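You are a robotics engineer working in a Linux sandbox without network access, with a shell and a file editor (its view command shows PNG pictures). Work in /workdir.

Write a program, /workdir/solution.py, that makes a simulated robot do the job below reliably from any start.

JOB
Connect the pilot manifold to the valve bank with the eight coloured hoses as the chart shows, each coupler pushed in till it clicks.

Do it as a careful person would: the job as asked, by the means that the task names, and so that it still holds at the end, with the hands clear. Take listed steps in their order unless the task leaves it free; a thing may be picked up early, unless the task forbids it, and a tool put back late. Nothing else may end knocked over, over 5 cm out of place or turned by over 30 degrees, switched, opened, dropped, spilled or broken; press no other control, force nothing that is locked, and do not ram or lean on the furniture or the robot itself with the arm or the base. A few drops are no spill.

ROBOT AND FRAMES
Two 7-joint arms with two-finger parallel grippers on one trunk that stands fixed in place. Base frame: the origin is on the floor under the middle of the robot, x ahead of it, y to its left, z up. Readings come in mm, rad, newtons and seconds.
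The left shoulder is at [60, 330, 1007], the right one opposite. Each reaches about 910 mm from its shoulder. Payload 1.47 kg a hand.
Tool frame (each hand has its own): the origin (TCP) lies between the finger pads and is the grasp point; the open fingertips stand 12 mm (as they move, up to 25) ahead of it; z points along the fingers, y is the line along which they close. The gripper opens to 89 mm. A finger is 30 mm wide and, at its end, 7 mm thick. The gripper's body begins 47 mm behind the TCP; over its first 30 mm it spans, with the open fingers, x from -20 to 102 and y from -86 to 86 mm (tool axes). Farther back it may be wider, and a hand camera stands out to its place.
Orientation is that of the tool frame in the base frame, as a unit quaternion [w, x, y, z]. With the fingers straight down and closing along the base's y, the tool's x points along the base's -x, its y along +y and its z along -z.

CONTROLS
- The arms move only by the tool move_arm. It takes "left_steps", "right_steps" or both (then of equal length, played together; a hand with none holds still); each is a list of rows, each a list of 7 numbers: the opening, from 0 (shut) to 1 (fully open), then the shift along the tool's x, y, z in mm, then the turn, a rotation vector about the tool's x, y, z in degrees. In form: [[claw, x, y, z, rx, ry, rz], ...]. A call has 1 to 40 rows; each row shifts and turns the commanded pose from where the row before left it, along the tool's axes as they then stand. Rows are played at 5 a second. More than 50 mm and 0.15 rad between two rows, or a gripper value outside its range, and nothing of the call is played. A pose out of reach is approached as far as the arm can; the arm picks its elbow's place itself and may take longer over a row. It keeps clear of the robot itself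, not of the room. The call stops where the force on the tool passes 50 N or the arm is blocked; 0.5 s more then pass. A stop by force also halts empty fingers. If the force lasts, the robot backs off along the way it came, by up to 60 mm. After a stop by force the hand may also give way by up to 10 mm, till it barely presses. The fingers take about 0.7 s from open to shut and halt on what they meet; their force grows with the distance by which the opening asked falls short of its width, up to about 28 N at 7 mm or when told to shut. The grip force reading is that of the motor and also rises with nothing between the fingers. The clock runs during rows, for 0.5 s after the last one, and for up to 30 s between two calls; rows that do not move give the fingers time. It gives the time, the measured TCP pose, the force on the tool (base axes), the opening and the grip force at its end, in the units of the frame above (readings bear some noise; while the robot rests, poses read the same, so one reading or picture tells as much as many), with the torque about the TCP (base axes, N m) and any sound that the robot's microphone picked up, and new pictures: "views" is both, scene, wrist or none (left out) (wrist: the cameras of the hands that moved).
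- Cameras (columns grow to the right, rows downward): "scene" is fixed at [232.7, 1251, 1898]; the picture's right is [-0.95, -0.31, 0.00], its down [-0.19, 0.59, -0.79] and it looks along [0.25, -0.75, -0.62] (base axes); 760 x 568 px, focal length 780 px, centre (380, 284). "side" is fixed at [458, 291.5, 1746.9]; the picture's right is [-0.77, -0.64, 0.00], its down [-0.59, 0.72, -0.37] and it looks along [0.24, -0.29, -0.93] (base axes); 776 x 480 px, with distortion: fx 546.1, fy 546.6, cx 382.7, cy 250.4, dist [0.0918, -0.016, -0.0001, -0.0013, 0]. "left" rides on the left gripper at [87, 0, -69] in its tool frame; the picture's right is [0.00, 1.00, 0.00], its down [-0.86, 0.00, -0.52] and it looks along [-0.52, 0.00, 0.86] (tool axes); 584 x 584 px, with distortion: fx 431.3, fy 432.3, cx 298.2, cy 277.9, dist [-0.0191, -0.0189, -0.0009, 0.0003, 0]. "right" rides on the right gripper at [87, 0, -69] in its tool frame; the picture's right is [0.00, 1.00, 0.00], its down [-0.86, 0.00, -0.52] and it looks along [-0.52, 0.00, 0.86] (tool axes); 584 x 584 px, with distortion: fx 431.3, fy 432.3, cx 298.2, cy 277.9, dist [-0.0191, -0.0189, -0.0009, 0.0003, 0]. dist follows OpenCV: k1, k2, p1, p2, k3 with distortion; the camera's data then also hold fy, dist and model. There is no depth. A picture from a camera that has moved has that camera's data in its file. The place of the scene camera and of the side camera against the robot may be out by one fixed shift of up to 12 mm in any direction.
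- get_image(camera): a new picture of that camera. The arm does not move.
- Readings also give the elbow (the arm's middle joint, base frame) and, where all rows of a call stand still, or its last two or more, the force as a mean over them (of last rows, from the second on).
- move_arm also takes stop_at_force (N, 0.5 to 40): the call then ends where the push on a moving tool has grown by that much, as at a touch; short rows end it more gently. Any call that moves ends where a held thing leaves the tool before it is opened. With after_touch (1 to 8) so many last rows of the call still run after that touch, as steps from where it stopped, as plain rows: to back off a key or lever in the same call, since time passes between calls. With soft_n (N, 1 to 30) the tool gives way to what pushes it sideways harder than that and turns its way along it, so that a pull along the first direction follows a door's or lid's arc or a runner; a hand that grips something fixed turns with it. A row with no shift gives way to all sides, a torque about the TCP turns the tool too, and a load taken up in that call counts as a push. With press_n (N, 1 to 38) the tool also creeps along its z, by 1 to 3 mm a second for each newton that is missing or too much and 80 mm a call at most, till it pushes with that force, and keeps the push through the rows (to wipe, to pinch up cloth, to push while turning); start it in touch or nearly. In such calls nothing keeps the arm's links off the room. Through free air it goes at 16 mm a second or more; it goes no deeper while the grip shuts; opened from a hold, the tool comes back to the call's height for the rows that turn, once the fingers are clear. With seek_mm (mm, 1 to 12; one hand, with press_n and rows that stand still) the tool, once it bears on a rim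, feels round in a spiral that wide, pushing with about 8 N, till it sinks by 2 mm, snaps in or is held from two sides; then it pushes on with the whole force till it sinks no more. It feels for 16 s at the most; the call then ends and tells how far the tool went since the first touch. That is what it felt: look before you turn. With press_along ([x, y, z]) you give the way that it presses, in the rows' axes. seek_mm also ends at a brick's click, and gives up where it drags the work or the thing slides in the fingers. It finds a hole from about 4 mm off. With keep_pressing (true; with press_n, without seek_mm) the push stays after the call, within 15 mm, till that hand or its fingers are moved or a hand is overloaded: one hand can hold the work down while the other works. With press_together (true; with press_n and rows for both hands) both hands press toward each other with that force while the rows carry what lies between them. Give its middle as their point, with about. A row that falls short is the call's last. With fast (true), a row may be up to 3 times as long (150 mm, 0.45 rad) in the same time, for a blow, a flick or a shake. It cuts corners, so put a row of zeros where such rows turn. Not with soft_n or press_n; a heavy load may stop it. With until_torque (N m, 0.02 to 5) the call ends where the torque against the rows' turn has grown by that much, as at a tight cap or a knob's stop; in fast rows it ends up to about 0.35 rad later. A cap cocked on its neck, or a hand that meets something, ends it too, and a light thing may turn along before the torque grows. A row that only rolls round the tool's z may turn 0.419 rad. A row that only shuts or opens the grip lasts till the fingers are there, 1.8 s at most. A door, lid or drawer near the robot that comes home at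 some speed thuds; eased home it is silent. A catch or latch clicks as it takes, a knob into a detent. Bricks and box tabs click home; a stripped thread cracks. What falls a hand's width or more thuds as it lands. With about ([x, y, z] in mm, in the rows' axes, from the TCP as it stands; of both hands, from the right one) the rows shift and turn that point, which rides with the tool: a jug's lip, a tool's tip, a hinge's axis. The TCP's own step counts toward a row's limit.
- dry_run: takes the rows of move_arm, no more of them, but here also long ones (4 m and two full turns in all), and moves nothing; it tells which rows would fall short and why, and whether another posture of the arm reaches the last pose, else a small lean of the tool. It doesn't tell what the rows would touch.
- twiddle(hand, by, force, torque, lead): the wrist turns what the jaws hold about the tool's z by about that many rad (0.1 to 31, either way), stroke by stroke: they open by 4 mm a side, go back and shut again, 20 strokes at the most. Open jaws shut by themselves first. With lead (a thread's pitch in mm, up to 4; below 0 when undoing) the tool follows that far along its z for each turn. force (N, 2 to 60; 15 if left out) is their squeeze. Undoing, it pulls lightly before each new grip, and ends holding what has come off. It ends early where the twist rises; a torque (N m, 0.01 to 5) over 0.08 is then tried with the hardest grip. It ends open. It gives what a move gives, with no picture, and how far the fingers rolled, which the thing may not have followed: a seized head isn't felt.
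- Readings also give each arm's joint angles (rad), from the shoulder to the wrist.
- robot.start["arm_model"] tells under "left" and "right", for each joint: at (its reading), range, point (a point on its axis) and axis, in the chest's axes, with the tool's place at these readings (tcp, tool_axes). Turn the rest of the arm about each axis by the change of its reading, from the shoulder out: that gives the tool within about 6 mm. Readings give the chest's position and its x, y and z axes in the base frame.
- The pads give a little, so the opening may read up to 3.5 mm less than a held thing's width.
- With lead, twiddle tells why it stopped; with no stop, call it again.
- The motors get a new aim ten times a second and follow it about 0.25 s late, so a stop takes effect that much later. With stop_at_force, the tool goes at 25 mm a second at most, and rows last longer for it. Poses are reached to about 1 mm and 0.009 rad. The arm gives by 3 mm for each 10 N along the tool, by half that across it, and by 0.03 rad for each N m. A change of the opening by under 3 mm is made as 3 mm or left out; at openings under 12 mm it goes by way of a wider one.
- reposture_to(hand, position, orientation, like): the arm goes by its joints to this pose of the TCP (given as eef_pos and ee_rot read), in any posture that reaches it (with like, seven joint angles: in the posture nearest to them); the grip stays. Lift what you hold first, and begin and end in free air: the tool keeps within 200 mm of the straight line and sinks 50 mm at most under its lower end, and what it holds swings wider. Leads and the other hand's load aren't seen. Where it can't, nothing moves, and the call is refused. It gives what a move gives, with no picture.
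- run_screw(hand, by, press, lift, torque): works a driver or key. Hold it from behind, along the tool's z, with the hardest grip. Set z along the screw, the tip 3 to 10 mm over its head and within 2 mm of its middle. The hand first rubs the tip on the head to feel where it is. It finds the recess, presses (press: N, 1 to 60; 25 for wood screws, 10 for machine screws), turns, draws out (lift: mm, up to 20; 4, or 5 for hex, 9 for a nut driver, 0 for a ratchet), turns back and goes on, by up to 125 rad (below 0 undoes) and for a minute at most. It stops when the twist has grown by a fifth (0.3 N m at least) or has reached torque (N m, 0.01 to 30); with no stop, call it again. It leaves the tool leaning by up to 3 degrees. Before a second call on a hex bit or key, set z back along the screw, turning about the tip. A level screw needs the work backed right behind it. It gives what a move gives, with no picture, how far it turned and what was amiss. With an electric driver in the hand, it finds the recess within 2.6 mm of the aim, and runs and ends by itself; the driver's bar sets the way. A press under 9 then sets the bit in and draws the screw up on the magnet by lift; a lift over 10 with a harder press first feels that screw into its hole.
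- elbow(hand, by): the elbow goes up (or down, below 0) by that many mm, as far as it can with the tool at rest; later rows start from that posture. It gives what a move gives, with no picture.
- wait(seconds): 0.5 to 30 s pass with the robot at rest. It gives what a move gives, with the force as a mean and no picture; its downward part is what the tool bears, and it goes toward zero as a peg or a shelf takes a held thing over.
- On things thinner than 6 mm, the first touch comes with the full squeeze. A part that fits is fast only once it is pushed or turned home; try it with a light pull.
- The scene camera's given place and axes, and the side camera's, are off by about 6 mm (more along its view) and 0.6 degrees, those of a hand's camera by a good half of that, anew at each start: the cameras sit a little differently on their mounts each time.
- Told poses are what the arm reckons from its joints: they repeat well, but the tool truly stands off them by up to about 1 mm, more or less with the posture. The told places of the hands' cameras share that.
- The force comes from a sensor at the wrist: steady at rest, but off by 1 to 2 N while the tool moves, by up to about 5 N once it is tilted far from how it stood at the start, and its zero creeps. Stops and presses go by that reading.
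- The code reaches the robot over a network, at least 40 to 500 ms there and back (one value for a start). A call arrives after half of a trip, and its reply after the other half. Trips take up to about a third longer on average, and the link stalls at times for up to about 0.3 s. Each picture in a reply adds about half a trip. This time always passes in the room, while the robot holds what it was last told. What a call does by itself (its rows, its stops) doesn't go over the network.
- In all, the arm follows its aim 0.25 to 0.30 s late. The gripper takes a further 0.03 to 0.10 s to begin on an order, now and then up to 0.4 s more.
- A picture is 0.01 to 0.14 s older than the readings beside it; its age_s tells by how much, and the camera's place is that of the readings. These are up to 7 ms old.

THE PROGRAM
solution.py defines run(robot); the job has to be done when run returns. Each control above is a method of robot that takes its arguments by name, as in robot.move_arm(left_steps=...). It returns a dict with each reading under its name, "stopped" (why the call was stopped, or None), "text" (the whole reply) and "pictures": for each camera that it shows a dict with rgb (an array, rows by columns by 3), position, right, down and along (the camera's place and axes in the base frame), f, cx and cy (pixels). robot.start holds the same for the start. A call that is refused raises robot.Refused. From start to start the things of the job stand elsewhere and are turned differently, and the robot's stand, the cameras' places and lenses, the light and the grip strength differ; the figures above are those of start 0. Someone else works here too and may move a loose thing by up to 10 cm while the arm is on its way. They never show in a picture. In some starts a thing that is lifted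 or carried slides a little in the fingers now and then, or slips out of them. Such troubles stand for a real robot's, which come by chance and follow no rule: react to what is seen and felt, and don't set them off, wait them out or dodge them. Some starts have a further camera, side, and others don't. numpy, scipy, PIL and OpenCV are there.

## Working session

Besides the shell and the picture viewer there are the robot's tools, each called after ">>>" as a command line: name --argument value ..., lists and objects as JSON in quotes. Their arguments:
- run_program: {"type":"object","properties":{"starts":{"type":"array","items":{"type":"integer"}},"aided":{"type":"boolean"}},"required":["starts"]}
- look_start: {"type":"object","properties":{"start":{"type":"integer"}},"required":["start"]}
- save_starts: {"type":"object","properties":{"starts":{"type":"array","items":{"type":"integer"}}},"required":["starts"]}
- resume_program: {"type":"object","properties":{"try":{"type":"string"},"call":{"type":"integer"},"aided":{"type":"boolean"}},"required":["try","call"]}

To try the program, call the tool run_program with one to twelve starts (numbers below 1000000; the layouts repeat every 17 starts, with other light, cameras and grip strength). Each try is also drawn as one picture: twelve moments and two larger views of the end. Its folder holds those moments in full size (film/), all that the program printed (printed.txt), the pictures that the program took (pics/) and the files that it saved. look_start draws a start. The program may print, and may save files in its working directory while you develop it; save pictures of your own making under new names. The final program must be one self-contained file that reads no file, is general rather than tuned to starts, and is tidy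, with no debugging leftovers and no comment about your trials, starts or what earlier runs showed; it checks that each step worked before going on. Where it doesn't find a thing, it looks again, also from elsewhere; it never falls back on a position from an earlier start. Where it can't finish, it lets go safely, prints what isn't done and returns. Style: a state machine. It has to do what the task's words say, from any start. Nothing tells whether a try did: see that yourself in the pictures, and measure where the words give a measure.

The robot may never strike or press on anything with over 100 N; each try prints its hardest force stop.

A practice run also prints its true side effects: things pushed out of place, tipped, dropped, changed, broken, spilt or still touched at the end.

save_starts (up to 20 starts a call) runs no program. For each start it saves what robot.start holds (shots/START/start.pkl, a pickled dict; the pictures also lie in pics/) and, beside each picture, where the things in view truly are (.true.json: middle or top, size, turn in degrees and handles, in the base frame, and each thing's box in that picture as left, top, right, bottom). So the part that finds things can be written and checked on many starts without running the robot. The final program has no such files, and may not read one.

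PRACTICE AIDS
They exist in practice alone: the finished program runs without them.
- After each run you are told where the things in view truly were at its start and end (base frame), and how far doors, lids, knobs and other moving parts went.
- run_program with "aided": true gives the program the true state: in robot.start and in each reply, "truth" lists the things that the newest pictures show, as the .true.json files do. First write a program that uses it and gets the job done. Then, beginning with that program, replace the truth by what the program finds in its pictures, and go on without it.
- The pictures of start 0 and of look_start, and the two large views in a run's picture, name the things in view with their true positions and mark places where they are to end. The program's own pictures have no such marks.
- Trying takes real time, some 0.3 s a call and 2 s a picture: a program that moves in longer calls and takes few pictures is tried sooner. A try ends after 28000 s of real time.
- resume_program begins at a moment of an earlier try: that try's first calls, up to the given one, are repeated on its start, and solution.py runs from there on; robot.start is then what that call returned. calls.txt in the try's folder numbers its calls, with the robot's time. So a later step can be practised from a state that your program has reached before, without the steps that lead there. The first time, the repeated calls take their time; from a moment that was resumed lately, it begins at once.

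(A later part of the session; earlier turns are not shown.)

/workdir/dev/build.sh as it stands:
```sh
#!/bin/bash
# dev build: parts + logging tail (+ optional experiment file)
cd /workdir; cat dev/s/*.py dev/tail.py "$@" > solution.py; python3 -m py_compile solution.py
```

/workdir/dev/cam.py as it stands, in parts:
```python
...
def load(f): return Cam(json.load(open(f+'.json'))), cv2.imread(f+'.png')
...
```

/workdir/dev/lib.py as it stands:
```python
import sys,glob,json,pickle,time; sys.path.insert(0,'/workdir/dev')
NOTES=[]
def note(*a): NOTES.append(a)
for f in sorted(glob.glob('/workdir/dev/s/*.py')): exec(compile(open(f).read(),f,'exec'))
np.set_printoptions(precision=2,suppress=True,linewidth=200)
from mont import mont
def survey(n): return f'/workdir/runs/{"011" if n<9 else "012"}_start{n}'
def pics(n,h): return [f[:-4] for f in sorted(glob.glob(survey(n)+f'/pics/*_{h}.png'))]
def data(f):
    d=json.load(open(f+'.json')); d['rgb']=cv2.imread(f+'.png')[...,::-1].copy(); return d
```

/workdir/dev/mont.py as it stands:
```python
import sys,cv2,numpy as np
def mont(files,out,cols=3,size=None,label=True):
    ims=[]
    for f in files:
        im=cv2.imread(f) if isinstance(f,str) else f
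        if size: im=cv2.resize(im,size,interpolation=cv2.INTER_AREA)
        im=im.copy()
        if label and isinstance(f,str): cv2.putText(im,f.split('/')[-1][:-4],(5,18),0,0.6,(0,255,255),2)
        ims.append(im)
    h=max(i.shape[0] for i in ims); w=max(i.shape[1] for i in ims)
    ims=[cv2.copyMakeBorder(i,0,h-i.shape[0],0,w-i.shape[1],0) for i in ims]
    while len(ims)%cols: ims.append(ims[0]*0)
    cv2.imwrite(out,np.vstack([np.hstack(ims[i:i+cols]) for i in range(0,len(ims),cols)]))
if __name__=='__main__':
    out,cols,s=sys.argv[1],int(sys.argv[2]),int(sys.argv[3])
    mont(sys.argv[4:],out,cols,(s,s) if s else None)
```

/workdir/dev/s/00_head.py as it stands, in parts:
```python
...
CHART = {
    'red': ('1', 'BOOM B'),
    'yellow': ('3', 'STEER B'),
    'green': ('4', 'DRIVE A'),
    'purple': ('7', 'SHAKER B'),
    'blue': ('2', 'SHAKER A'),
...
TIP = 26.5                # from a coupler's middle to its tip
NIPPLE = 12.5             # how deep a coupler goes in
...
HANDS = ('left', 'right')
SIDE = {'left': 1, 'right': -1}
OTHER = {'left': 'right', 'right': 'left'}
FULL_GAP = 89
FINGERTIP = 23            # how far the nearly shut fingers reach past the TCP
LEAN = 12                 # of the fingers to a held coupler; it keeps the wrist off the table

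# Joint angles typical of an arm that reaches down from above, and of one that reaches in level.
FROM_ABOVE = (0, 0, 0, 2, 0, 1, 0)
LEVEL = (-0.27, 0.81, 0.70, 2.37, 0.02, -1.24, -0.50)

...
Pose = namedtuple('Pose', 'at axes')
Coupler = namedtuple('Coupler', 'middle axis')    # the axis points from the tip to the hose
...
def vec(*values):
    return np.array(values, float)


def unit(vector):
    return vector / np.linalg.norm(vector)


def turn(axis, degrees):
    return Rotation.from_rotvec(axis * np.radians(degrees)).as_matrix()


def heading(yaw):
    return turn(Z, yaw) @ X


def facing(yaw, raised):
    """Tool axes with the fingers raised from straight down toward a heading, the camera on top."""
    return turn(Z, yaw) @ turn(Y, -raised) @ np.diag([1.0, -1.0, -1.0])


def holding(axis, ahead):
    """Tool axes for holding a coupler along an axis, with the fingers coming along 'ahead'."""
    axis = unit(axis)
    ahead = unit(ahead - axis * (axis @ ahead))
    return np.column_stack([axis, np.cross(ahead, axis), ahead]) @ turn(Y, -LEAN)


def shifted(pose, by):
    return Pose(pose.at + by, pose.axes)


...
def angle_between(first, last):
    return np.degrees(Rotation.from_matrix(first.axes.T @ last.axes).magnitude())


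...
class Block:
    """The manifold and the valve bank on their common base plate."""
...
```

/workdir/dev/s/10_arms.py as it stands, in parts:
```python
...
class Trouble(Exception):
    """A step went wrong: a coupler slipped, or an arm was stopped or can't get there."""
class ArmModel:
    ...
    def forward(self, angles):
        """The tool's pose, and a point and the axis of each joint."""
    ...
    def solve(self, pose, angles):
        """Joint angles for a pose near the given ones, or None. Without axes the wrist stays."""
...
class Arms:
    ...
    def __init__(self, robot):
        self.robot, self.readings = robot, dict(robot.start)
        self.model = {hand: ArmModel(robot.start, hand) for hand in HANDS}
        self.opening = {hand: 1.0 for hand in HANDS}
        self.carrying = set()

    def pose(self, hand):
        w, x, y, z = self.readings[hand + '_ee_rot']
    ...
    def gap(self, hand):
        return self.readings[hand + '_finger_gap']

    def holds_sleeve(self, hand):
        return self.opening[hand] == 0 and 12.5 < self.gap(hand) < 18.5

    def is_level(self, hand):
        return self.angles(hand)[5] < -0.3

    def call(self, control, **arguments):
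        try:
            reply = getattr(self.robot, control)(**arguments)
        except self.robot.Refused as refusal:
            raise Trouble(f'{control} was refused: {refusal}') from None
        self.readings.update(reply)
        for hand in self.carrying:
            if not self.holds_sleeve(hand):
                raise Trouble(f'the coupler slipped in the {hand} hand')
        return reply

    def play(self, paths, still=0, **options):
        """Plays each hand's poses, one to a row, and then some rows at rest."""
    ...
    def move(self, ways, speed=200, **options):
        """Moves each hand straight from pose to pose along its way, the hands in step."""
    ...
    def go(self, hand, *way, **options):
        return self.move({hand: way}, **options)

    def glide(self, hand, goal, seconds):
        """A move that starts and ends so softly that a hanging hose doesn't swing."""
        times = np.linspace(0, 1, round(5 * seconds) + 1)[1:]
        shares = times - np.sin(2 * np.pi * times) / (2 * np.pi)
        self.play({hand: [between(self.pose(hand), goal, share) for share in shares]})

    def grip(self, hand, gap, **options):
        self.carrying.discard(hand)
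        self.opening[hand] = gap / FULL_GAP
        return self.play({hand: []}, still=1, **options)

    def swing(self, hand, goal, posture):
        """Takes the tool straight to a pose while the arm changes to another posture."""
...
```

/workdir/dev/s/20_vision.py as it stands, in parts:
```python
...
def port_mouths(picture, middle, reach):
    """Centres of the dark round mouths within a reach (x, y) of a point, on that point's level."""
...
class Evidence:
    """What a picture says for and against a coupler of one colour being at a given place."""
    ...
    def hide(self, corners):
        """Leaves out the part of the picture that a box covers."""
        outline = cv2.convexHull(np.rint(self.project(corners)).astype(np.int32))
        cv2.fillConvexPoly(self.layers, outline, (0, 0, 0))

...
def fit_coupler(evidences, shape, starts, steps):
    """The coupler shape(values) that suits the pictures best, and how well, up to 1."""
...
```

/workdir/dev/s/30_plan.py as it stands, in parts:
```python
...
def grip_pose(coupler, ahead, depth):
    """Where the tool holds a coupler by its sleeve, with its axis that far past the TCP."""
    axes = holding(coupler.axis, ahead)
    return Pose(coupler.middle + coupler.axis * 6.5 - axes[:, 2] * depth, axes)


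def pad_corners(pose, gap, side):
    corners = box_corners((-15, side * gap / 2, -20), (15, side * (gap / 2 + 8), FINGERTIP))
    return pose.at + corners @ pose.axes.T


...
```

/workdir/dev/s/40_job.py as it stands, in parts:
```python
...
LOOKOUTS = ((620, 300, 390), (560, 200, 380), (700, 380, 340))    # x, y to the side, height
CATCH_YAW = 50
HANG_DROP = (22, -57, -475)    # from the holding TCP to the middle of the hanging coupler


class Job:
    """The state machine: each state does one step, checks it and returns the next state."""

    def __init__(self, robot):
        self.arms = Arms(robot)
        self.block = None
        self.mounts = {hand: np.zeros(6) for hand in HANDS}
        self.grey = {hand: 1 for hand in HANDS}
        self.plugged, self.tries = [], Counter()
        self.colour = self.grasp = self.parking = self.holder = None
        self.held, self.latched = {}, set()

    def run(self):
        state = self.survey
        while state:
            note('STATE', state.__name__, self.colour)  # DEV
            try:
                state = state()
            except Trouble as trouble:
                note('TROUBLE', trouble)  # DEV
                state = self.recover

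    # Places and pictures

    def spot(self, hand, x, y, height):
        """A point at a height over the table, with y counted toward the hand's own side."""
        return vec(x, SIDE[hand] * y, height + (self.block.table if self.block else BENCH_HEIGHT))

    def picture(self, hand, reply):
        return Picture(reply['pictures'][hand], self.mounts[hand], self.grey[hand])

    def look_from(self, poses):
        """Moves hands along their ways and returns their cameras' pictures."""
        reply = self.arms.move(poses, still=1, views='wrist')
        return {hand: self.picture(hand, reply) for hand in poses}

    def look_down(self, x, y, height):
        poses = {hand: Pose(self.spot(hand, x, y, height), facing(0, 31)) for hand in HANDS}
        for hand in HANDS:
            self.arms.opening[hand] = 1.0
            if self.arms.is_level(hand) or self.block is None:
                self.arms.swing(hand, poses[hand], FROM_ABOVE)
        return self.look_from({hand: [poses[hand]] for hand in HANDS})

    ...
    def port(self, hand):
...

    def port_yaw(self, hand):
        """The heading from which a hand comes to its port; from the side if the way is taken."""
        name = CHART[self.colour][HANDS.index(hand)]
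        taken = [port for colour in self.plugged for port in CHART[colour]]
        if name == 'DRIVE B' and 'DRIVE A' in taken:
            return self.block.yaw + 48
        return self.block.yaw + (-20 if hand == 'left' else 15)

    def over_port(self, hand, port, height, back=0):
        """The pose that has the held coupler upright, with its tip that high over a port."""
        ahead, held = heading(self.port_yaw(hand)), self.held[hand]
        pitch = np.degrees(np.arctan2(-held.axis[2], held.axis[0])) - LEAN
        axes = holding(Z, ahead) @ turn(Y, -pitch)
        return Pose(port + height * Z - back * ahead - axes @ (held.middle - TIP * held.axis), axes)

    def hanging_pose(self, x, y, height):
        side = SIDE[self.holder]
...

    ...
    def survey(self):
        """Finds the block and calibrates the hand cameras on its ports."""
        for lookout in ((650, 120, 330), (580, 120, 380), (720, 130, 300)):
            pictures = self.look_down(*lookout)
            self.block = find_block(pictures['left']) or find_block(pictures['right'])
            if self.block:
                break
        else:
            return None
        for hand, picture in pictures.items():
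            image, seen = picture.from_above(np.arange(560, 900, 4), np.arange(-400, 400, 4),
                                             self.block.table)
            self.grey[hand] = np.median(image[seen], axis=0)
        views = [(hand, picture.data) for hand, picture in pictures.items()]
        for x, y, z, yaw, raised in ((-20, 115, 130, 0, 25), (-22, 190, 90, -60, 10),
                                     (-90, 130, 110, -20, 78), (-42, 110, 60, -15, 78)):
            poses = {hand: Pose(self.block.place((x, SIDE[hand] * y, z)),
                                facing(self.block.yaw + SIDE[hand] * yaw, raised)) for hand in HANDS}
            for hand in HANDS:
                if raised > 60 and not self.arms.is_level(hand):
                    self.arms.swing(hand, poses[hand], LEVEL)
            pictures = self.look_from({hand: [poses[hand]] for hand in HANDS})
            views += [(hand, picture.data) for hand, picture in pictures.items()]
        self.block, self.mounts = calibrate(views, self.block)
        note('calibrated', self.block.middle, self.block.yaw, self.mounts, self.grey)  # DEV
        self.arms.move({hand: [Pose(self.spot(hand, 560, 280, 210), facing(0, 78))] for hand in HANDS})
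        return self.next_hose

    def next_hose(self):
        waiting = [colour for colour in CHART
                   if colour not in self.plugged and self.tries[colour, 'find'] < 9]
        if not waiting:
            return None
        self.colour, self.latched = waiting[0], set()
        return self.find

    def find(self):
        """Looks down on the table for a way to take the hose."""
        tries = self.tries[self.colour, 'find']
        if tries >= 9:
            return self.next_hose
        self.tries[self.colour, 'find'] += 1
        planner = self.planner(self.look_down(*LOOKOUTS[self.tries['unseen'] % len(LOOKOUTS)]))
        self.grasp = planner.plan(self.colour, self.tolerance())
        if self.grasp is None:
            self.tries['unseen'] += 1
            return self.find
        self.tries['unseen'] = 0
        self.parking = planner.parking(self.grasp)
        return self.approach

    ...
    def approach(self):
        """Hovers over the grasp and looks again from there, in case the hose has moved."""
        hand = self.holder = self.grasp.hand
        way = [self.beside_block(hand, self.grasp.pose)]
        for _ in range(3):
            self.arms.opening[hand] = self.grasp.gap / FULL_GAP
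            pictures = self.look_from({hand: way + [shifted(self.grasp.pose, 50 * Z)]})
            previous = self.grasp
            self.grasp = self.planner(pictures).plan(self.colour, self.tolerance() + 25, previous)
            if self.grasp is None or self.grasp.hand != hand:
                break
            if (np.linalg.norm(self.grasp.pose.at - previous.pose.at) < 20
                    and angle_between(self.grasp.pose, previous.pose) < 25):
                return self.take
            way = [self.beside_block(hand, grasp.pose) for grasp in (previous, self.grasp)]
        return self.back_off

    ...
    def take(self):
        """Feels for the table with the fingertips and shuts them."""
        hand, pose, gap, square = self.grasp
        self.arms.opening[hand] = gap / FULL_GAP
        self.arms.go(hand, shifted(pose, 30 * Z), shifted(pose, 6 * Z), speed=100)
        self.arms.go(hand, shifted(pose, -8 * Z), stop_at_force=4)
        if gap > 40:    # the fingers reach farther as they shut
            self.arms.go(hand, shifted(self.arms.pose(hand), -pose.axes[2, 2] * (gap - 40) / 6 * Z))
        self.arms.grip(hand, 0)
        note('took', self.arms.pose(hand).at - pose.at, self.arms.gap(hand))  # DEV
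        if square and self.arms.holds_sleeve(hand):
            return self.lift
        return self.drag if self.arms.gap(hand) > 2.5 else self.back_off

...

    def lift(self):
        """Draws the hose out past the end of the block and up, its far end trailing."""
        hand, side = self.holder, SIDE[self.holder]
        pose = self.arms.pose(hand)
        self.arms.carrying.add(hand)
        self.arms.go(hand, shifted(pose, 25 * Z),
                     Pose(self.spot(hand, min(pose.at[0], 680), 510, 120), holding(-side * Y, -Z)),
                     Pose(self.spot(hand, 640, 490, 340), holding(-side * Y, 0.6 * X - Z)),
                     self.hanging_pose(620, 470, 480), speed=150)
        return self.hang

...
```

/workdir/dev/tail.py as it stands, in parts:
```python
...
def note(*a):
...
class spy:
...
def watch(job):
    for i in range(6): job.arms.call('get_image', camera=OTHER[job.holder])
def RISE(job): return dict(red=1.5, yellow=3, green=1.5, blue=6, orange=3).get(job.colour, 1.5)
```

```bash
cd /workdir && sed -n '106,122p;249,262p;372,386p' runs/014_start8/log.txt | cut -c1-200; grep -h -o '"stopped": "[^"]*"' runs/015_start*/replies.jsonl | sed 's/row [0-9]*//; s/left\|right//' | sort | uniq -c
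```

```text
     right [660.3, -83.4, 842.6] F [-0.3, -0.2, 0.1] gap 26.4 q [-0.03  1.05  0.62  2.04  0.15 -1.28 -0.56]
#41 grip t=75.5 real=97 stop=None heard=None 
     right [660.4, -83.4, 842.9] F [-0.3, -0.2, 0.3] gap 8.4 q [-0.03  1.05  0.62  2.04  0.15 -1.28 -0.56]
#42 press t=77.9 real=100 stop=None heard=snap 
     right [661.5, -82.7, 836.9] F [-10.5, -4.9, 34.7] gap 8.0 q [-0.    1.12  0.59  1.99  0.1  -1.34 -0.54]
#43 pic right t=None real=101 stop=None heard=None 
      T blue coupler [724.0, 125.0, 803.0] yaw 14.0 tilt 0
      T blue coupler [677.0, -79.0, 803.0] yaw -134.0 tilt 1
#44 grip t=79.7 real=103 stop=None heard=None 
     right [663.9, -81.5, 835.8] F [-5.5, -2.3, 34.2] gap 24.8 q [ 0.    1.13  0.59  1.97  0.1  -1.34 -0.54]
#45  t=82.7 real=107 stop=None heard=None 
     left [562.7, 279.2, 947.4] F [0.9, 3.9, 0.9] gap 26.4 q [-0.53  0.51  0.8   2.7   0.26 -1.38 -0.37]
     right [564.5, -281.2, 933.2] F [-0.3, -0.1, 0.0] gap 27.2 q [-0.47  0.48  0.71  2.7   0.25 -1.31 -0.33]
     ERR left [ 2.7 -0.8 -2.6] 0.1
     ERR right [  4.5  -1.2 -16.8] 3.2
#46 pic side t=None real=108 stop=None heard=None 
#47 post like [-0.34  0.07  0.48  2.71  0.14 -0.73 -0.18] t=84.6 real=109 stop=None heard=None 
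     right [661.0, -175.4, 845.2] F [-0.5, -0.2, -0.1] gap 26.4 q [-0.24  0.99  0.56  2.19 -0.06 -1.27 -0.47]
#98 grip t=170.5 real=265 stop=None heard=None 
     right [660.9, -175.3, 845.5] F [-0.4, -0.3, 0.1] gap 8.0 q [-0.24  0.98  0.56  2.19 -0.06 -1.27 -0.47]
#99 press t=172.8 real=271 stop=None heard=snap 
     right [662.1, -174.8, 836.5] F [-11.2, -3.7, 35.6] gap 8.4 q [-0.22  1.06  0.54  2.14 -0.11 -1.34 -0.47]
#100 pic right t=None real=272 stop=None heard=None 
      T green coupler [724.0, 33.0, 803.0] yaw 37.0 tilt 0
      T green coupler [677.0, -171.0, 803.0] yaw -143.0 tilt 1
#101 grip t=175.2 real=275 stop=None heard=None 
     right [666.9, -173.8, 835.5] F [0.4, -0.2, 31.4] gap 27.6 q [-0.22  1.07  0.54  2.12 -0.11 -1.33 -0.47]
#102  t=178.2 real=279 stop=None heard=None 
     left [562.5, 279.1, 940.0] F [0.5, 3.6, 1.2] gap 26.4 q [-0.49  0.47  0.75  2.7   0.28 -1.32 -0.35]
     right [560.4, -281.1, 932.5] F [-0.3, 0.2, 0.0] gap 26.4 q [-0.47  0.47  0.71  2.71  0.26 -1.32 -0.32]
     ERR left [  2.5  -0.9 -10. ] 2.5
     left [663.9, 177.4, 844.4] F [1.6, 3.3, 0.4] gap 26.4 q [-0.35  1.    0.61  2.2  -0.21 -1.2  -0.49]
#147 grip t=237.5 real=381 stop=None heard=None 
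     left [663.7, 176.4, 844.6] F [1.3, 3.6, 0.5] gap 8.4 q [-0.35  1.    0.61  2.2  -0.21 -1.2  -0.49]
#148 push t=239.9 real=387 stop=stopped in row 1 (left hand): the force on the tool changed by as much as was asked; the commanded pose now lies on the row's line, as far along as the tool got heard=s
     left [664.9, 176.5, 836.1] F [-2.1, 4.6, 3.0] gap 8.4 q [-0.33  1.08  0.58  2.14 -0.26 -1.27 -0.49]
     ERR left [ 1.2  0.1 31.5] 3.3
#149 pic left t=None real=388 stop=None heard=None 
      T orange coupler [680.0, 171.0, 803.0] yaw 4.0 tilt 1
      T orange coupler [633.0, 103.0, 747.0] yaw -174.0 tilt 90
#150 grip t=241.6 real=391 stop=None heard=None 
     left [664.9, 176.5, 836.0] F [1.0, 3.7, 0.4] gap 26.8 q [-0.33  1.08  0.58  2.14 -0.26 -1.27 -0.49]
#151 seat t=242.4 real=392 stop=None heard=None 
     right [647.3, -266.0, 813.3] F [-0.4, -0.1, 0.3] gap 0.0 q [-0.48  1.05  0.52  2.25 -0.33 -1.28 -0.46]
#152 grip t=243.5 real=392 stop=None heard=None 
     right [647.3, -266.0, 813.2] F [-0.5, -0.2, 0.4] gap 26.8 q [-0.48  1.05  0.52  2.25 -0.33 -1.28 -0.46]
      4 "stopped": "stopped in  ( hand): it sank and bears again, or is held from two sides; the commanded pose is now the measured one"
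      1 "stopped": "stopped in  ( hand): the arm was blocked (forearm on something outside); the commanded pose is now the measured one"
     20 "stopped": "stopped in  ( hand): the force on the tool changed by as much as was asked; the commanded pose now lies on the row's line, as far along as the tool got"
```

```bash
cd /workdir && python3 - <<'EOF'
import re
p='dev/s/40_job.py'; s=open(p).read()
head=s[:s.index('    def lift(self):')]
head=head.replace("""        self.held, self.latched = {}, set()
""","""        self.held = {}
        self.at_port, self.latched, self.askew = set(), set(), set()
""")
head=head.replace("""                note('TROUBLE', trouble)  # DEV
                state = self.recover
""","""                note('TROUBLE', trouble)  # DEV
                print(f'{state.__name__}: {trouble}')
                state = self.after_trouble(state)

    def after_trouble(self, state):
        self.arms.carrying.clear()
        if state == self.finish:
            return self.report
        if not self.another_try('recover', 12):
            return self.finish
        return self.recover if self.colour else self.survey

    def another_try(self, step, limit):
        self.tries[self.colour, step] += 1
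        return self.tries[self.colour, step] <= limit
""")
head=head.replace("""            if self.arms.is_level(hand) or self.block is None:
""","""            if self.arms.is_level(hand) or angle_between(self.arms.pose(hand), poses[hand]) > 70:
""")
head=head.replace("""    def port_yaw(self, hand):
        \"\"\"The heading from which a hand comes to its port; from the side if the way is taken.\"\"\"
        name = CHART[self.colour][HANDS.index(hand)]
        taken = [port for colour in self.plugged for port in CHART[colour]]
        if name == 'DRIVE B' and 'DRIVE A' in taken:
            return self.block.yaw + 48
        return self.block.yaw + (-20 if hand == 'left' else 15)
""","""    def from_side(self, hand):
        \"\"\"Whether a hand has to come to its port from the end of the block.\"\"\"
        taken = [port for colour in self.plugged for port in CHART[colour]]
        return CHART[self.colour][HANDS.index(hand)] == 'DRIVE B' and 'DRIVE A' in taken

    def port_heading(self, hand):
        yaw = 78 if self.from_side(hand) else -20 if hand == 'left' else 15
        return heading(self.block.yaw + yaw)
""")
head=head.replace("""        ahead, held = heading(self.port_yaw(hand)), self.held[hand]
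        pitch = np.degrees(np.arctan2(-held.axis[2], held.axis[0])) - LEAN
        axes = holding(Z, ahead) @ turn(Y, -pitch)
""","""        ahead, held = self.port_heading(hand), self.held[hand]
        axes = holding(Z, ahead) @ turn(Y, -max(pitch_in_hand(held), -3))
""")
head=head.replace("""        else:
            return None
        for hand, picture in pictures.items():""","""        else:
            return self.finish
        for hand, picture in pictures.items():""")
head=head.replace("""        if not waiting:
            return None
        self.colour, self.latched = waiting[0], set()
""","""        if not waiting:
            return self.finish
        self.colour = waiting[0]
""")
head=head.replace("""        tries = self.tries[self.colour, 'find']
        if tries >= 9:
            return self.next_hose
        self.tries[self.colour, 'find'] += 1
""","""        if not self.another_try('find', 9):
            return self.next_hose
""")
head=head.replace("""HANG_DROP = (22, -57, -475)    # from the holding TCP to the middle of the hanging coupler

""","""HANG_DROP = (22, -57, -475)    # from the holding TCP to the middle of the hanging coupler


def pitch_in_hand(held):
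    \"\"\"By how much a coupler, given in the tool frame, is tipped from where it should sit.\"\"\"
    return np.degrees(np.arctan2(-held.axis[2], held.axis[0])) - LEAN

""")
tail='''    def lifting_way(self):
        """From the table past the end of the block and up, the far end of the hose trailing."""
        hand, side = self.holder, SIDE[self.holder]
        return [Pose(self.spot(hand, 660, 510, 120), holding(-side * Y, -Z)),
                Pose(self.spot(hand, 640, 490, 340), holding(-side * Y, 0.6 * X - Z)),
                self.hanging_pose(620, 470, 480)]

    def lift(self):
        """Draws the hose out from among the others till only its far end is on the table."""
        hand = self.holder
        self.arms.carrying.add(hand)
        self.arms.go(hand, shifted(self.arms.pose(hand), 25 * Z), *self.lifting_way(), speed=150)
        return self.hang

    def hang(self):
        """Lifts the far end off the table so slowly that it hangs still, before the other hand."""
        hand, catcher = self.holder, OTHER[self.holder]
        waiting = Pose(self.spot(catcher, 540, 150, 190), facing(SIDE[hand] * 35, 90 - LEAN))
        self.arms.opening[catcher] = 1.0
        if not self.arms.is_level(catcher):
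            self.arms.swing(catcher, waiting, LEVEL)
        self.arms.go(catcher, waiting, self.catch_pose(self.hanging_coupler(), 90))
        self.arms.go(hand, self.hanging_pose(620, 470, 492), speed=20)
        self.arms.go(hand, self.hanging_pose(620, 470, 515 + 10 * self.tries[self.colour, 'catch']),
                     speed=3)
        self.arms.glide(hand, self.hanging_pose(585, 330, 590), 4.4)
        watch(self)  # DEV
        return self.catch

    def hanging_coupler(self):
        """Where the free coupler should hang."""
        return Coupler(self.hanging_pose(585, 330, 590).at
                       + HANG_DROP * vec(1, SIDE[self.holder], 1), Z)

    def catch_pose(self, coupler, back=0):
        ahead = heading(SIDE[self.holder] * CATCH_YAW)
        return shifted(grip_pose(coupler, ahead, 17), -back * ahead)

    def catch(self):
        """Finds the hanging coupler in two views and grips it with the free hand."""
        hand = OTHER[self.holder]
        expected = self.hanging_coupler()
        aside = 22 * np.cross(Z, heading(SIDE[self.holder] * CATCH_YAW))
        evidences = [Evidence(self.look_from({hand: [pose]})[hand], self.colour) for pose in (
            shifted(self.catch_pose(expected, 70), aside - 15 * Z),
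            shifted(self.catch_pose(expected, 30), -aside + 5 * Z))]
        coupler, quality = fit_coupler(
            evidences, lambda v: Coupler(expected.middle + v[:3], unit(vec(v[3], v[4], 57.3))),
            [(x, y, 0, 0, 0) for x in range(-30, 31, 5) for y in range(-30, 31, 5)], (3,) * 5)
        note('hanging', coupler, quality)  # DEV
        if quality > 0.2:
            self.arms.go(hand, self.catch_pose(coupler, 25), self.catch_pose(coupler), speed=80)
            self.arms.grip(hand, 0)
        if self.arms.holds_sleeve(hand):
            self.arms.carrying.add(hand)
            return self.bring
        if not self.another_try('catch', 2):
            self.tries[self.colour, 'catch'] = 0
            self.askew.update(HANDS)
        raise Trouble('the free coupler does not hang still before the hand')

    def gauge_pose(self, hand):
        return Pose(self.spot(hand, 540, 65, 160), facing(-SIDE[hand] * CATCH_YAW, 90 - LEAN))

    def bring(self):
        """Brings both couplers upright in front of the block, with the hose arching over them."""
        hand, catcher, side = self.holder, OTHER[self.holder], SIDE[self.holder]
        high = Pose(self.spot(hand, 570, 140, 430), holding(-side * Y + 0.3 * Z, X - 0.6 * Z))
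        self.arms.move({hand: [high], catcher: [self.gauge_pose(catcher)]}, speed=150)
        self.arms.swing(hand, Pose(self.spot(hand, 555, 150, 160), facing(-side * 35, 90 - LEAN)),
                        LEVEL)
        return self.gauge

    def gauge(self):
        """Measures how each coupler sits in its hand, with the cameras of both hands."""
        pictures = self.look_from({hand: [self.gauge_pose(hand)] for hand in HANDS})
        for hand in HANDS:
            pose, evidences = self.arms.pose(hand), []
            for picture in pictures.values():
                evidences.append(Evidence(picture, self.colour))
                for side in (1, -1):
                    if side * (picture.position - pose.at) @ pose.axes[:, 1] > -20:
                        evidences[-1].hide(pad_corners(pose, self.arms.gap(hand), side))
            coupler, quality = fit_coupler(
                evidences,
                lambda v: Coupler(pose.at + pose.axes @ (v[0], 0, v[1]),
                                  pose.axes @ turn(Y, LEAN + v[2]) @ X),
                [(x, z, 0) for x in range(-18, 7, 4) for z in range(5, 30, 3)], (2, 2, 4))
            held = self.held[hand] = Coupler((coupler.middle - pose.at) @ pose.axes,
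                                             coupler.axis @ pose.axes)
            note('held', hand, held.middle, pitch_in_hand(held), quality, 'world', coupler.middle)  # DEV
            if not (quality > 0.05 and -7 < pitch_in_hand(held) < 12
                    and -18 < held.middle[0] < -1 and 6 < held.middle[2] < 30):
                self.askew.add(hand)
        if self.askew:
            raise Trouble('a coupler sits askew in the fingers')
        return self.line_up

    def line_up(self):
        """Takes both couplers over their ports and corrects the aim by what the cameras see."""
        ways = {}
        for hand in HANDS:
            near = self.over_port(hand, self.port(hand), 32, 90)
            front = Pose(vec(min(near.at[0], 580), *near.at[1:]), near.axes)
            if self.from_side(hand):
                self.arms.swing(hand, front, SIDEWAYS)
            ways[hand] = [front, near, self.over_port(hand, self.port(hand), 32)]
        pictures = self.look_from(ways)
        for hand in HANDS:
            mouths = port_mouths(pictures[hand], self.port(hand), (20, 20))
            self.mouths[hand] = next((mouth for mouth in mouths
                                      if np.linalg.norm(mouth - self.port(hand)) < 5),
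                                     self.port(hand))
            note('port', hand, len(mouths), self.mouths[hand] - self.port(hand))  # DEV
        self.arms.move({hand: [self.over_port(hand, self.mouths[hand], 4)] for hand in HANDS},
                       speed=60,
                       views='wrist',  # DEV
                       )
        return self.enter

    def listen(self, hand):
        """Notes whether the coupler that a hand has just pushed has clicked."""
        if 'snap' in self.arms.sounds():
            self.latched.add(hand)

    def enter(self):
        """Sets both couplers into their ports; one that bears on the rim feels for the hole."""
        self.arms.sounds()
        for hand in HANDS:
            home = self.over_port(hand, self.mouths[hand], 1.5 - NIPPLE)
            self.at_port.add(hand)
            for spiral in (4, 7):
                self.arms.go(hand, home, stop_at_force=5)
                note('entered', hand, self.arms.pose(hand).at - home.at)  # DEV
                if self.arms.pose(hand).at[2] > home.at[2] + 5:
                    self.arms.play({hand: []}, still=2, press_n=10, seek_mm=spiral,
                                   press_along=(-Z @ home.axes).tolist())
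                    note('sought', hand, self.arms.pose(hand).at - home.at)  # DEV
                self.listen(hand)
                if self.arms.pose(hand).at[2] < home.at[2] + 5:
                    break
                self.arms.go(hand, shifted(home, 16 * Z), speed=60)
            else:
                self.at_port.remove(hand)
                self.askew.add(hand)
                raise Trouble(f'the coupler in the {hand} hand does not go into its port')
        return self.shift_grips

    def shoulder_pose(self, hand):
        """The pose that has the fingers round the ferrule, just over the sleeve's shoulder."""
        axes = holding(Z, self.port_heading(hand))
        return Pose(self.port(hand) + 36 * Z - axes @ (-15, 0, 13), axes)

    def take_ferrule(self, hand):
        self.arms.grip(hand, 26)
        self.arms.go(hand, self.shoulder_pose(hand), speed=100)
        self.arms.grip(hand, 0)
        if not 3 < self.arms.gap(hand) < 11:
            raise Trouble(f'the coupler does not stand in its port before the {hand} hand')

    def shift_grips(self):
        """Moves each grip up to the ferrule, where the fingers can bear on the sleeve."""
        for hand in HANDS:
            if hand not in self.latched:
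                self.take_ferrule(hand)
        return self.latch

    def latch(self):
        """Pushes each coupler down till it clicks."""
        for hand in HANDS:
            for again in (False, True):
                if hand in self.latched:
                    break
                if again:
                    self.take_ferrule(hand)
                self.arms.go(hand, shifted(self.shoulder_pose(hand), -50 * Z), stop_at_force=40)
                self.listen(hand)
            if hand not in self.latched:
                raise Trouble(f'the coupler in the {hand} hand has not clicked')
        self.plugged.append(self.colour)
        self.at_port, self.latched = set(), set()
        return self.withdraw

    def withdraw(self):
        """Opens both hands and draws them back the way they came."""
        self.arms.carrying.clear()
        self.arms.opening = {hand: 26 / FULL_GAP for hand in HANDS}
        self.arms.play({hand: [] for hand in HANDS}, still=2)
        self.arms.move({hand: [shifted(self.shoulder_pose(hand), 2 * Z)] for hand in HANDS})
        self.arms.move({hand: self.way_back(hand) for hand in HANDS}, speed=150,
                       views='scene',  # DEV
                       )
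        return self.next_hose

    def way_back(self, hand):
        """Out along the fingers, and then to the hand's own side, clear of the block."""
        pose = self.arms.pose(hand)
        back = 100 if pose.at[0] > 570 else 30
        return [shifted(pose, -back * pose.axes[:, 2]), Pose(self.spot(hand, 560, 340, 210), pose.axes)]

    def pull_out(self, hand):
        """Takes the coupler at a hand's port by its sleeve and draws it out, if it is there."""
        self.at_port.remove(hand)
        if not self.arms.holds_sleeve(hand):
            self.arms.grip(hand, 30)
            standing = Coupler(self.port(hand) + (TIP - NIPPLE + 1) * Z, Z)
            self.arms.go(hand, self.shoulder_pose(hand), speed=100)
            self.arms.go(hand, grip_pose(standing, self.port_heading(hand), 15), stop_at_force=8)
            self.arms.grip(hand, 0)
        self.arms.go(hand, shifted(self.arms.pose(hand), 50 * Z), stop_at_force=40)

    def recover(self):
        """Goes on with the best grip that is left, or else starts the hose afresh."""
        for hand in sorted(self.at_port):
            self.pull_out(hand)
        self.latched.clear()
        grips = {hand: (self.arms.holds_sleeve(hand) and hand not in self.askew,
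                        self.arms.holds_something(hand)) for hand in HANDS}
        self.holder = max(HANDS, key=grips.get)
        good, holding_on = grips[self.holder]
        if self.colour in self.plugged:
            good = holding_on = False
        for hand in (OTHER[self.holder], self.holder):
            if hand != self.holder or not holding_on:
                self.arms.grip(hand, 34)
            if self.arms.pose(hand).at[2] < self.block.table + 300:
                self.arms.go(hand, *self.way_back(hand), speed=150)
        self.askew.clear()
        if not holding_on:
            return self.next_hose
        self.arms.swing(self.holder, self.lifting_way()[-1], FROM_ABOVE)
        if good:
            self.arms.carrying.add(self.holder)
        return self.hang if good else self.put_down

    def put_down(self):
        """Lays the hose on the table beside the block."""
        way = self.lifting_way()[::-1]
        self.arms.go(self.holder, *way, Pose(self.spot(self.holder, 700, 470, 36), way[-1].axes),
                     speed=150)
        return self.back_off

    def finish(self):
        """Takes the hands away from the block."""
        self.look_down(*LOOKOUTS[0])
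        return self.report

    def report(self):
        for colour, (first, second) in CHART.items():
            if colour not in self.plugged:
                print(f'Not done: the {colour} hose from port {first} to {second}.')
        return None


def run(robot):
    robot = spy(robot)  # DEV
    Job(robot).run()
'''
s=head+tail
s=s.replace("        self.held = {}\n","        self.held, self.mouths = {}, {}\n")
s=s.replace("(-90, 130, 110, -20, 78), (-42, 110, 60, -15, 78)","(-90, 130, 110, -20, 75), (-42, 110, 60, -15, 75)").replace("facing(0, 78)","facing(0, 75)")
open(p,'w').write(s)
p='dev/s/10_arms.py'; s=open(p).read()
s=s.replace("""    def is_level(self, hand):""","""    def holds_something(self, hand):
        return self.opening[hand] == 0 and self.gap(hand) > 2.5

    def is_level(self, hand):""")
s=s.replace("""        self.carrying = set()
""","""        self.carrying = set()
        self.heard = ''
""")
s=s.replace("""        self.readings.update(reply)
""","""        self.readings.update(reply)
        self.heard += str(reply.get('heard') or '')
""")
s=s.replace("""    def call(self, control""","""    def sounds(self):
        \"\"\"What has been heard since this was last asked.\"\"\"
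        heard, self.heard = self.heard, ''
        return heard

    def call(self, control""")
open(p,'w').write(s)
p='dev/s/00_head.py'; s=open(p).read()
s=s.replace("LEAN = 12  ","LEAN = 14  ")
s=s.replace("""# Joint angles typical of an arm that reaches down from above, and of one that reaches in level.""","""# Joint angles typical of an arm that reaches down, in level from the front, and from the side.""")
s=s.replace("LEVEL = (-0.27, 0.81, 0.70, 2.37, 0.02, -1.24, -0.50)","LEVEL = (-0.55, 1.05, 1.0, 2.35, 0.02, -1.2, -0.8)\nSIDEWAYS = (-0.4, 1.0, 0.3, 1.6, 1.4, 1.2, -2.4)")
open(p,'w').write(s)
p='dev/tail.py'; s=open(p).read()
s=s.replace("range(6)","range(3)"); s=s[:s.index('def RISE')]
open(p,'w').write(s)
EOF
sed -i "s/return self.drag if self.arms.gap(hand) > 2.5 else self.back_off/return self.drag if self.arms.holds_something(hand) else self.back_off/" dev/s/40_job.py
cat /tmp/t5.py | head -40
```

```text
import sys; sys.path.insert(0,'/workdir/dev')
from lib import *
st=pickle.load(open('shots/0/start.pkl','rb'))
class R: start=st
j=Job(R); j.block=Block(702,0,789,0); M=j.arms.model
for A in HANDS:
    j.holder=A; B=OTHER[A]; s=SIDE[A]
    for name,h,p,seed in [('look',A,Pose(j.spot(A,*l),facing(0,31)),FROM_ABOVE) for l in LOOKOUTS]+[
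      ('lift1',A,Pose(j.spot(A,680,510,120),holding(-s*Y,-Z)),FROM_ABOVE),('lift2',A,Pose(j.spot(A,640,490,340),holding(-s*Y,.6*X-Z)),FROM_ABOVE),('liftoff',A,j.hanging_pose(620,470,480),FROM_ABOVE),('hang',A,j.hanging_pose(585,330,590),FROM_ABOVE),
      ('wait',B,Pose(j.spot(B,540,150,190),facing(s*35,78)),LEVEL),('pre',B,j.catch_pose(j.hanging_coupler(),90),LEVEL),('catch',B,j.catch_pose(j.hanging_coupler(),-25),LEVEL),('gauge',A,j.gauge_pose(A),LEVEL),('high',A,Pose(j.spot(A,570,140,430),holding(-s*Y+.3*Z,X-.6*Z)),FROM_ABOVE),
      ('teal','right',Pose(vec(720,-190,815),facing(70,78)),LEVEL),('teal0','right',Pose(vec(580,-266,860),facing(70,78)),LEVEL),('out',A,Pose(j.spot(A,560,280,210),facing(0,78)),LEVEL)]:
        print(A,name,p.at,M[h].solve(p,seed))
```

```bash
cd /workdir && cat > /tmp/a.py <<'EOF'
import sys; sys.path.insert(0,'/workdir/dev')
from lib import *
st=pickle.load(open('shots/0/start.pkl','rb'))
class R: start=st
j=Job(R); j.block=Block(702,0,789,0); M=j.arms.model
j.colour='teal'; j.plugged=['green']
j.held={h:Coupler(vec(-6,0,20),turn(Y,LEAN)@X) for h in HANDS}
m=M['right']
q0=m.solve(Pose(j.spot('right',555,150,160),facing(35,76)),LEVEL); print(q0, m.forward(q0)[1][[3,5]])
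q0=m.solve(j.gauge_pose('right'),q0); print('gauge',q0,m.forward(q0)[1][[3,5]])
near=j.over_port('right',j.port('right'),32,90); front=Pose(vec(580,*near.at[1:]),near.axes)
q1=m.solve(front,SIDEWAYS); print('front',front.at,q1,m.forward(q1)[1][[3,5]])
for sh in (1/6,1/3,.5,2/3,5/6):
    a=m.solve(Pose(j.gauge_pose('right').at*(1-sh)+front.at*sh,None),q0+(q1-q0)*sh); t,p,_=m.forward(a); print(a,t.at,'x',t.axes[:,0],'z',t.axes[:,2],p[5])
q=q1
for P in (near,j.over_port('right',j.port('right'),32),j.over_port('right',j.port('right'),-11),shifted(j.shoulder_pose('right'),-35*Z),Pose(j.spot('right',560,340,210),near.axes),Pose(j.spot('right',620,300,390),facing(0,31))):
    q=m.solve(P,q); print(P.at,q,m.forward(q)[1][[3,5]].ravel())
j.plugged=[]
for c in CHART:
    j.colour=c
    for h in HANDS:
        q=M[h].solve(j.gauge_pose(h),LEVEL); q=M[h].solve(j.over_port(h,j.port(h),-11),q); print(c,h,q,M[h].forward(q)[1][[3,5]].ravel())
for A in HANDS:
    j.holder=A; B=OTHER[A]; s=SIDE[A]
    q=LEVEL
    for P in (Pose(j.spot(B,540,150,190),facing(s*35,76)),j.catch_pose(j.hanging_coupler(),90),j.catch_pose(j.hanging_coupler(),-25)):
        q=M[B].solve(P,q); print(B,q,M[B].forward(q)[1][[3,5]].ravel())
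EOF
python3 /tmp/a.py
```

```text
[-0.84  0.93  1.02  2.64 -0.33 -1.04 -0.76] [[ 260.74 -487.02 1161.  ]
 [ 317.78 -251.97  906.41]]
gauge [-0.76  1.    1.05  2.55 -0.47 -0.84 -0.76] [[ 279.76 -477.22 1143.75]
 [ 337.32 -224.98  906.31]]
front [ 580.   -276.6   858.16] [-0.55  0.6   0.24  1.98  1.23  1.34 -2.53] [[ 242.86 -428.82 1220.25]
 [ 490.66 -487.06  978.34]]
[-0.9   0.64  1.2   2.58 -0.19 -0.47 -1.06] [ 546.62 -100.27  893.06] x [0.05 0.64 0.77] z [ 0.57  0.61 -0.55] [ 349.84 -244.44  977.95]
[-0.85  0.27  1.2   2.51  0.1  -0.11 -1.35] [ 553.24 -135.57  886.13] x [-0.05  0.91  0.41] z [ 0.5   0.37 -0.78] [ 365.95 -230.68 1036.42]
[-0.71  0.18  1.    2.37  0.38  0.25 -1.65] [ 559.69 -170.75  879.36] x [-0.03  0.94  0.35] z [ 0.34  0.34 -0.88] [ 403.92 -241.57 1072.83]
[-0.64  0.26  0.75  2.21  0.67  0.61 -1.94] [ 566.64 -206.11  872.06] x [0.03 0.84 0.54] z [ 0.17  0.53 -0.83] [ 456.25 -305.75 1083.24]
[-0.6   0.41  0.49  2.06  0.95  0.98 -2.24] [ 573.32 -241.34  865.12] x [0.09 0.59 0.8 ] z [ 0.11  0.79 -0.6 ] [ 490.58 -401.26 1050.3 ]
[ 704.56 -276.6   858.16] [-0.45  0.92  0.25  1.43  1.19  1.34 -2.29] [ 303.4  -432.82 1144.34  601.34 -487.11  966.57]
[ 723.27 -188.56  858.16] [-0.33  0.93  0.3   1.43  1.26  1.19 -2.28] [ 315.77 -399.79 1142.59  619.16 -399.08  965.74]
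[ 723.27 -188.56  815.16] [-0.32  1.02  0.3   1.39  1.25  1.18 -2.33] [ 327.46 -401.4  1116.72  622.   -399.    925.5 ]
[ 725.13 -179.79  807.7 ] [-0.3   1.04  0.3   1.37  1.26  1.17 -2.33] [ 330.6  -397.94 1111.07  624.04 -390.2   918.33]
[ 560. -340.  950.] [-0.68  0.41  0.21  1.96  1.14  1.53 -2.39] [ 195.06 -425.71 1254.54  461.97 -550.35 1063.38]
[ 620. -300. 1130.] [-0.9  -0.2   0.89  1.91  0.2   0.82 -0.08] [  76.71 -285.48 1300.94  427.77 -294.13 1302.54]
red left [-0.53  1.27  0.87  2.03 -0.2  -1.02 -0.83] [ 330.7   441.73 1060.72  451.06  210.79  825.07]
red right [-0.07  1.35  0.88  1.71  0.15 -1.16 -0.91] [ 355.24 -309.02 1039.54  451.86  -44.73  829.45]
yellow left [-0.27  1.31  0.88  1.88 -0.02 -1.09 -0.87] [ 351.93  368.59 1051.04  450.97  116.6   827.35]
yellow right [-0.33  1.29  0.87  1.92 -0.   -1.14 -0.86] [ 348.57 -385.94 1054.56  451.65 -139.12  827.03]
green left [-0.14  1.33  0.88  1.78  0.06 -1.1  -0.89] [ 355.43  330.03 1043.99  450.87   69.54  828.62]
green right [-0.49  1.25  0.87  2.17 -0.09 -1.24 -0.85] [ 333.33 -431.49 1067.47  401.77 -185.74  826.14]
purple left [-0.29  1.28  0.88  2.04 -0.02 -1.21 -0.87] [ 349.83  374.65 1058.53  407.01  116.56  827.31]
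purple right [-0.2   1.32  0.88  1.83  0.08 -1.16 -0.88] [ 354.38 -348.12 1047.93  451.7   -92.06  828.2 ]
blue left [-0.4   1.29  0.87  1.96 -0.11 -1.06 -0.85] [ 343.59  405.93 1056.62  451.05  163.64  826.21]
blue right [-0.22  1.29  0.89  2.    0.08 -1.3  -0.87] [ 352.73 -355.06 1055.42  401.8   -92.37  827.59]
teal left [-0.16  1.31  0.89  1.93  0.06 -1.22 -0.89] [ 354.32  335.51 1051.71  406.95   69.73  828.25]
teal right [-0.46  1.28  0.87  1.99 -0.09 -1.11 -0.84] [ 338.24 -422.04 1059.7   451.79 -185.99  825.81]
orange left [-0.56  1.24  0.86  2.18 -0.2  -1.14 -0.84] [ 325.4   449.95 1068.84  407.12  210.08  825.68]
orange right [-0.09  1.32  0.9   1.89  0.16 -1.3  -0.89] [ 354.59 -315.68 1047.93  401.8   -45.5   828.62]
white left [-0.43  1.26  0.87  2.12 -0.11 -1.18 -0.86] [ 340.15  413.05 1064.17  407.07  163.28  826.52]
white right [-0.36  1.27  0.88  2.1  -0.   -1.28 -0.86] [ 345.62 -393.9  1061.82  401.79 -139.06  826.84]
right [-0.93  0.82  1.14  2.71 -0.27 -1.02 -0.72] [ 236.21 -484.99 1190.3   303.7  -254.33  934.25]
right [ 0.12  1.23  0.99  1.91  0.03 -0.96 -0.95] [ 338.95 -252.77 1076.93  330.27   39.61  882.61]
right [ 0.4   1.38  0.94  1.29  0.1  -0.65 -1.01] [ 313.97 -176.71 1032.57  402.87  129.82  886.09]
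left [-0.93  0.82  1.14  2.72 -0.27 -1.02 -0.72] [ 236.12  484.95 1190.38  303.68  254.35  934.26]
left [ 0.12  1.23  0.99  1.91  0.03 -0.96 -0.95] [ 338.92  252.8  1076.99  330.26  -39.58  882.61]
left [ 0.4   1.38  0.94  1.29  0.1  -0.65 -1.01] [ 313.96  176.75 1032.63  402.86 -129.79  886.09]
```

```bash
cd /workdir && dev/build.sh
```

```text
(no output)
```

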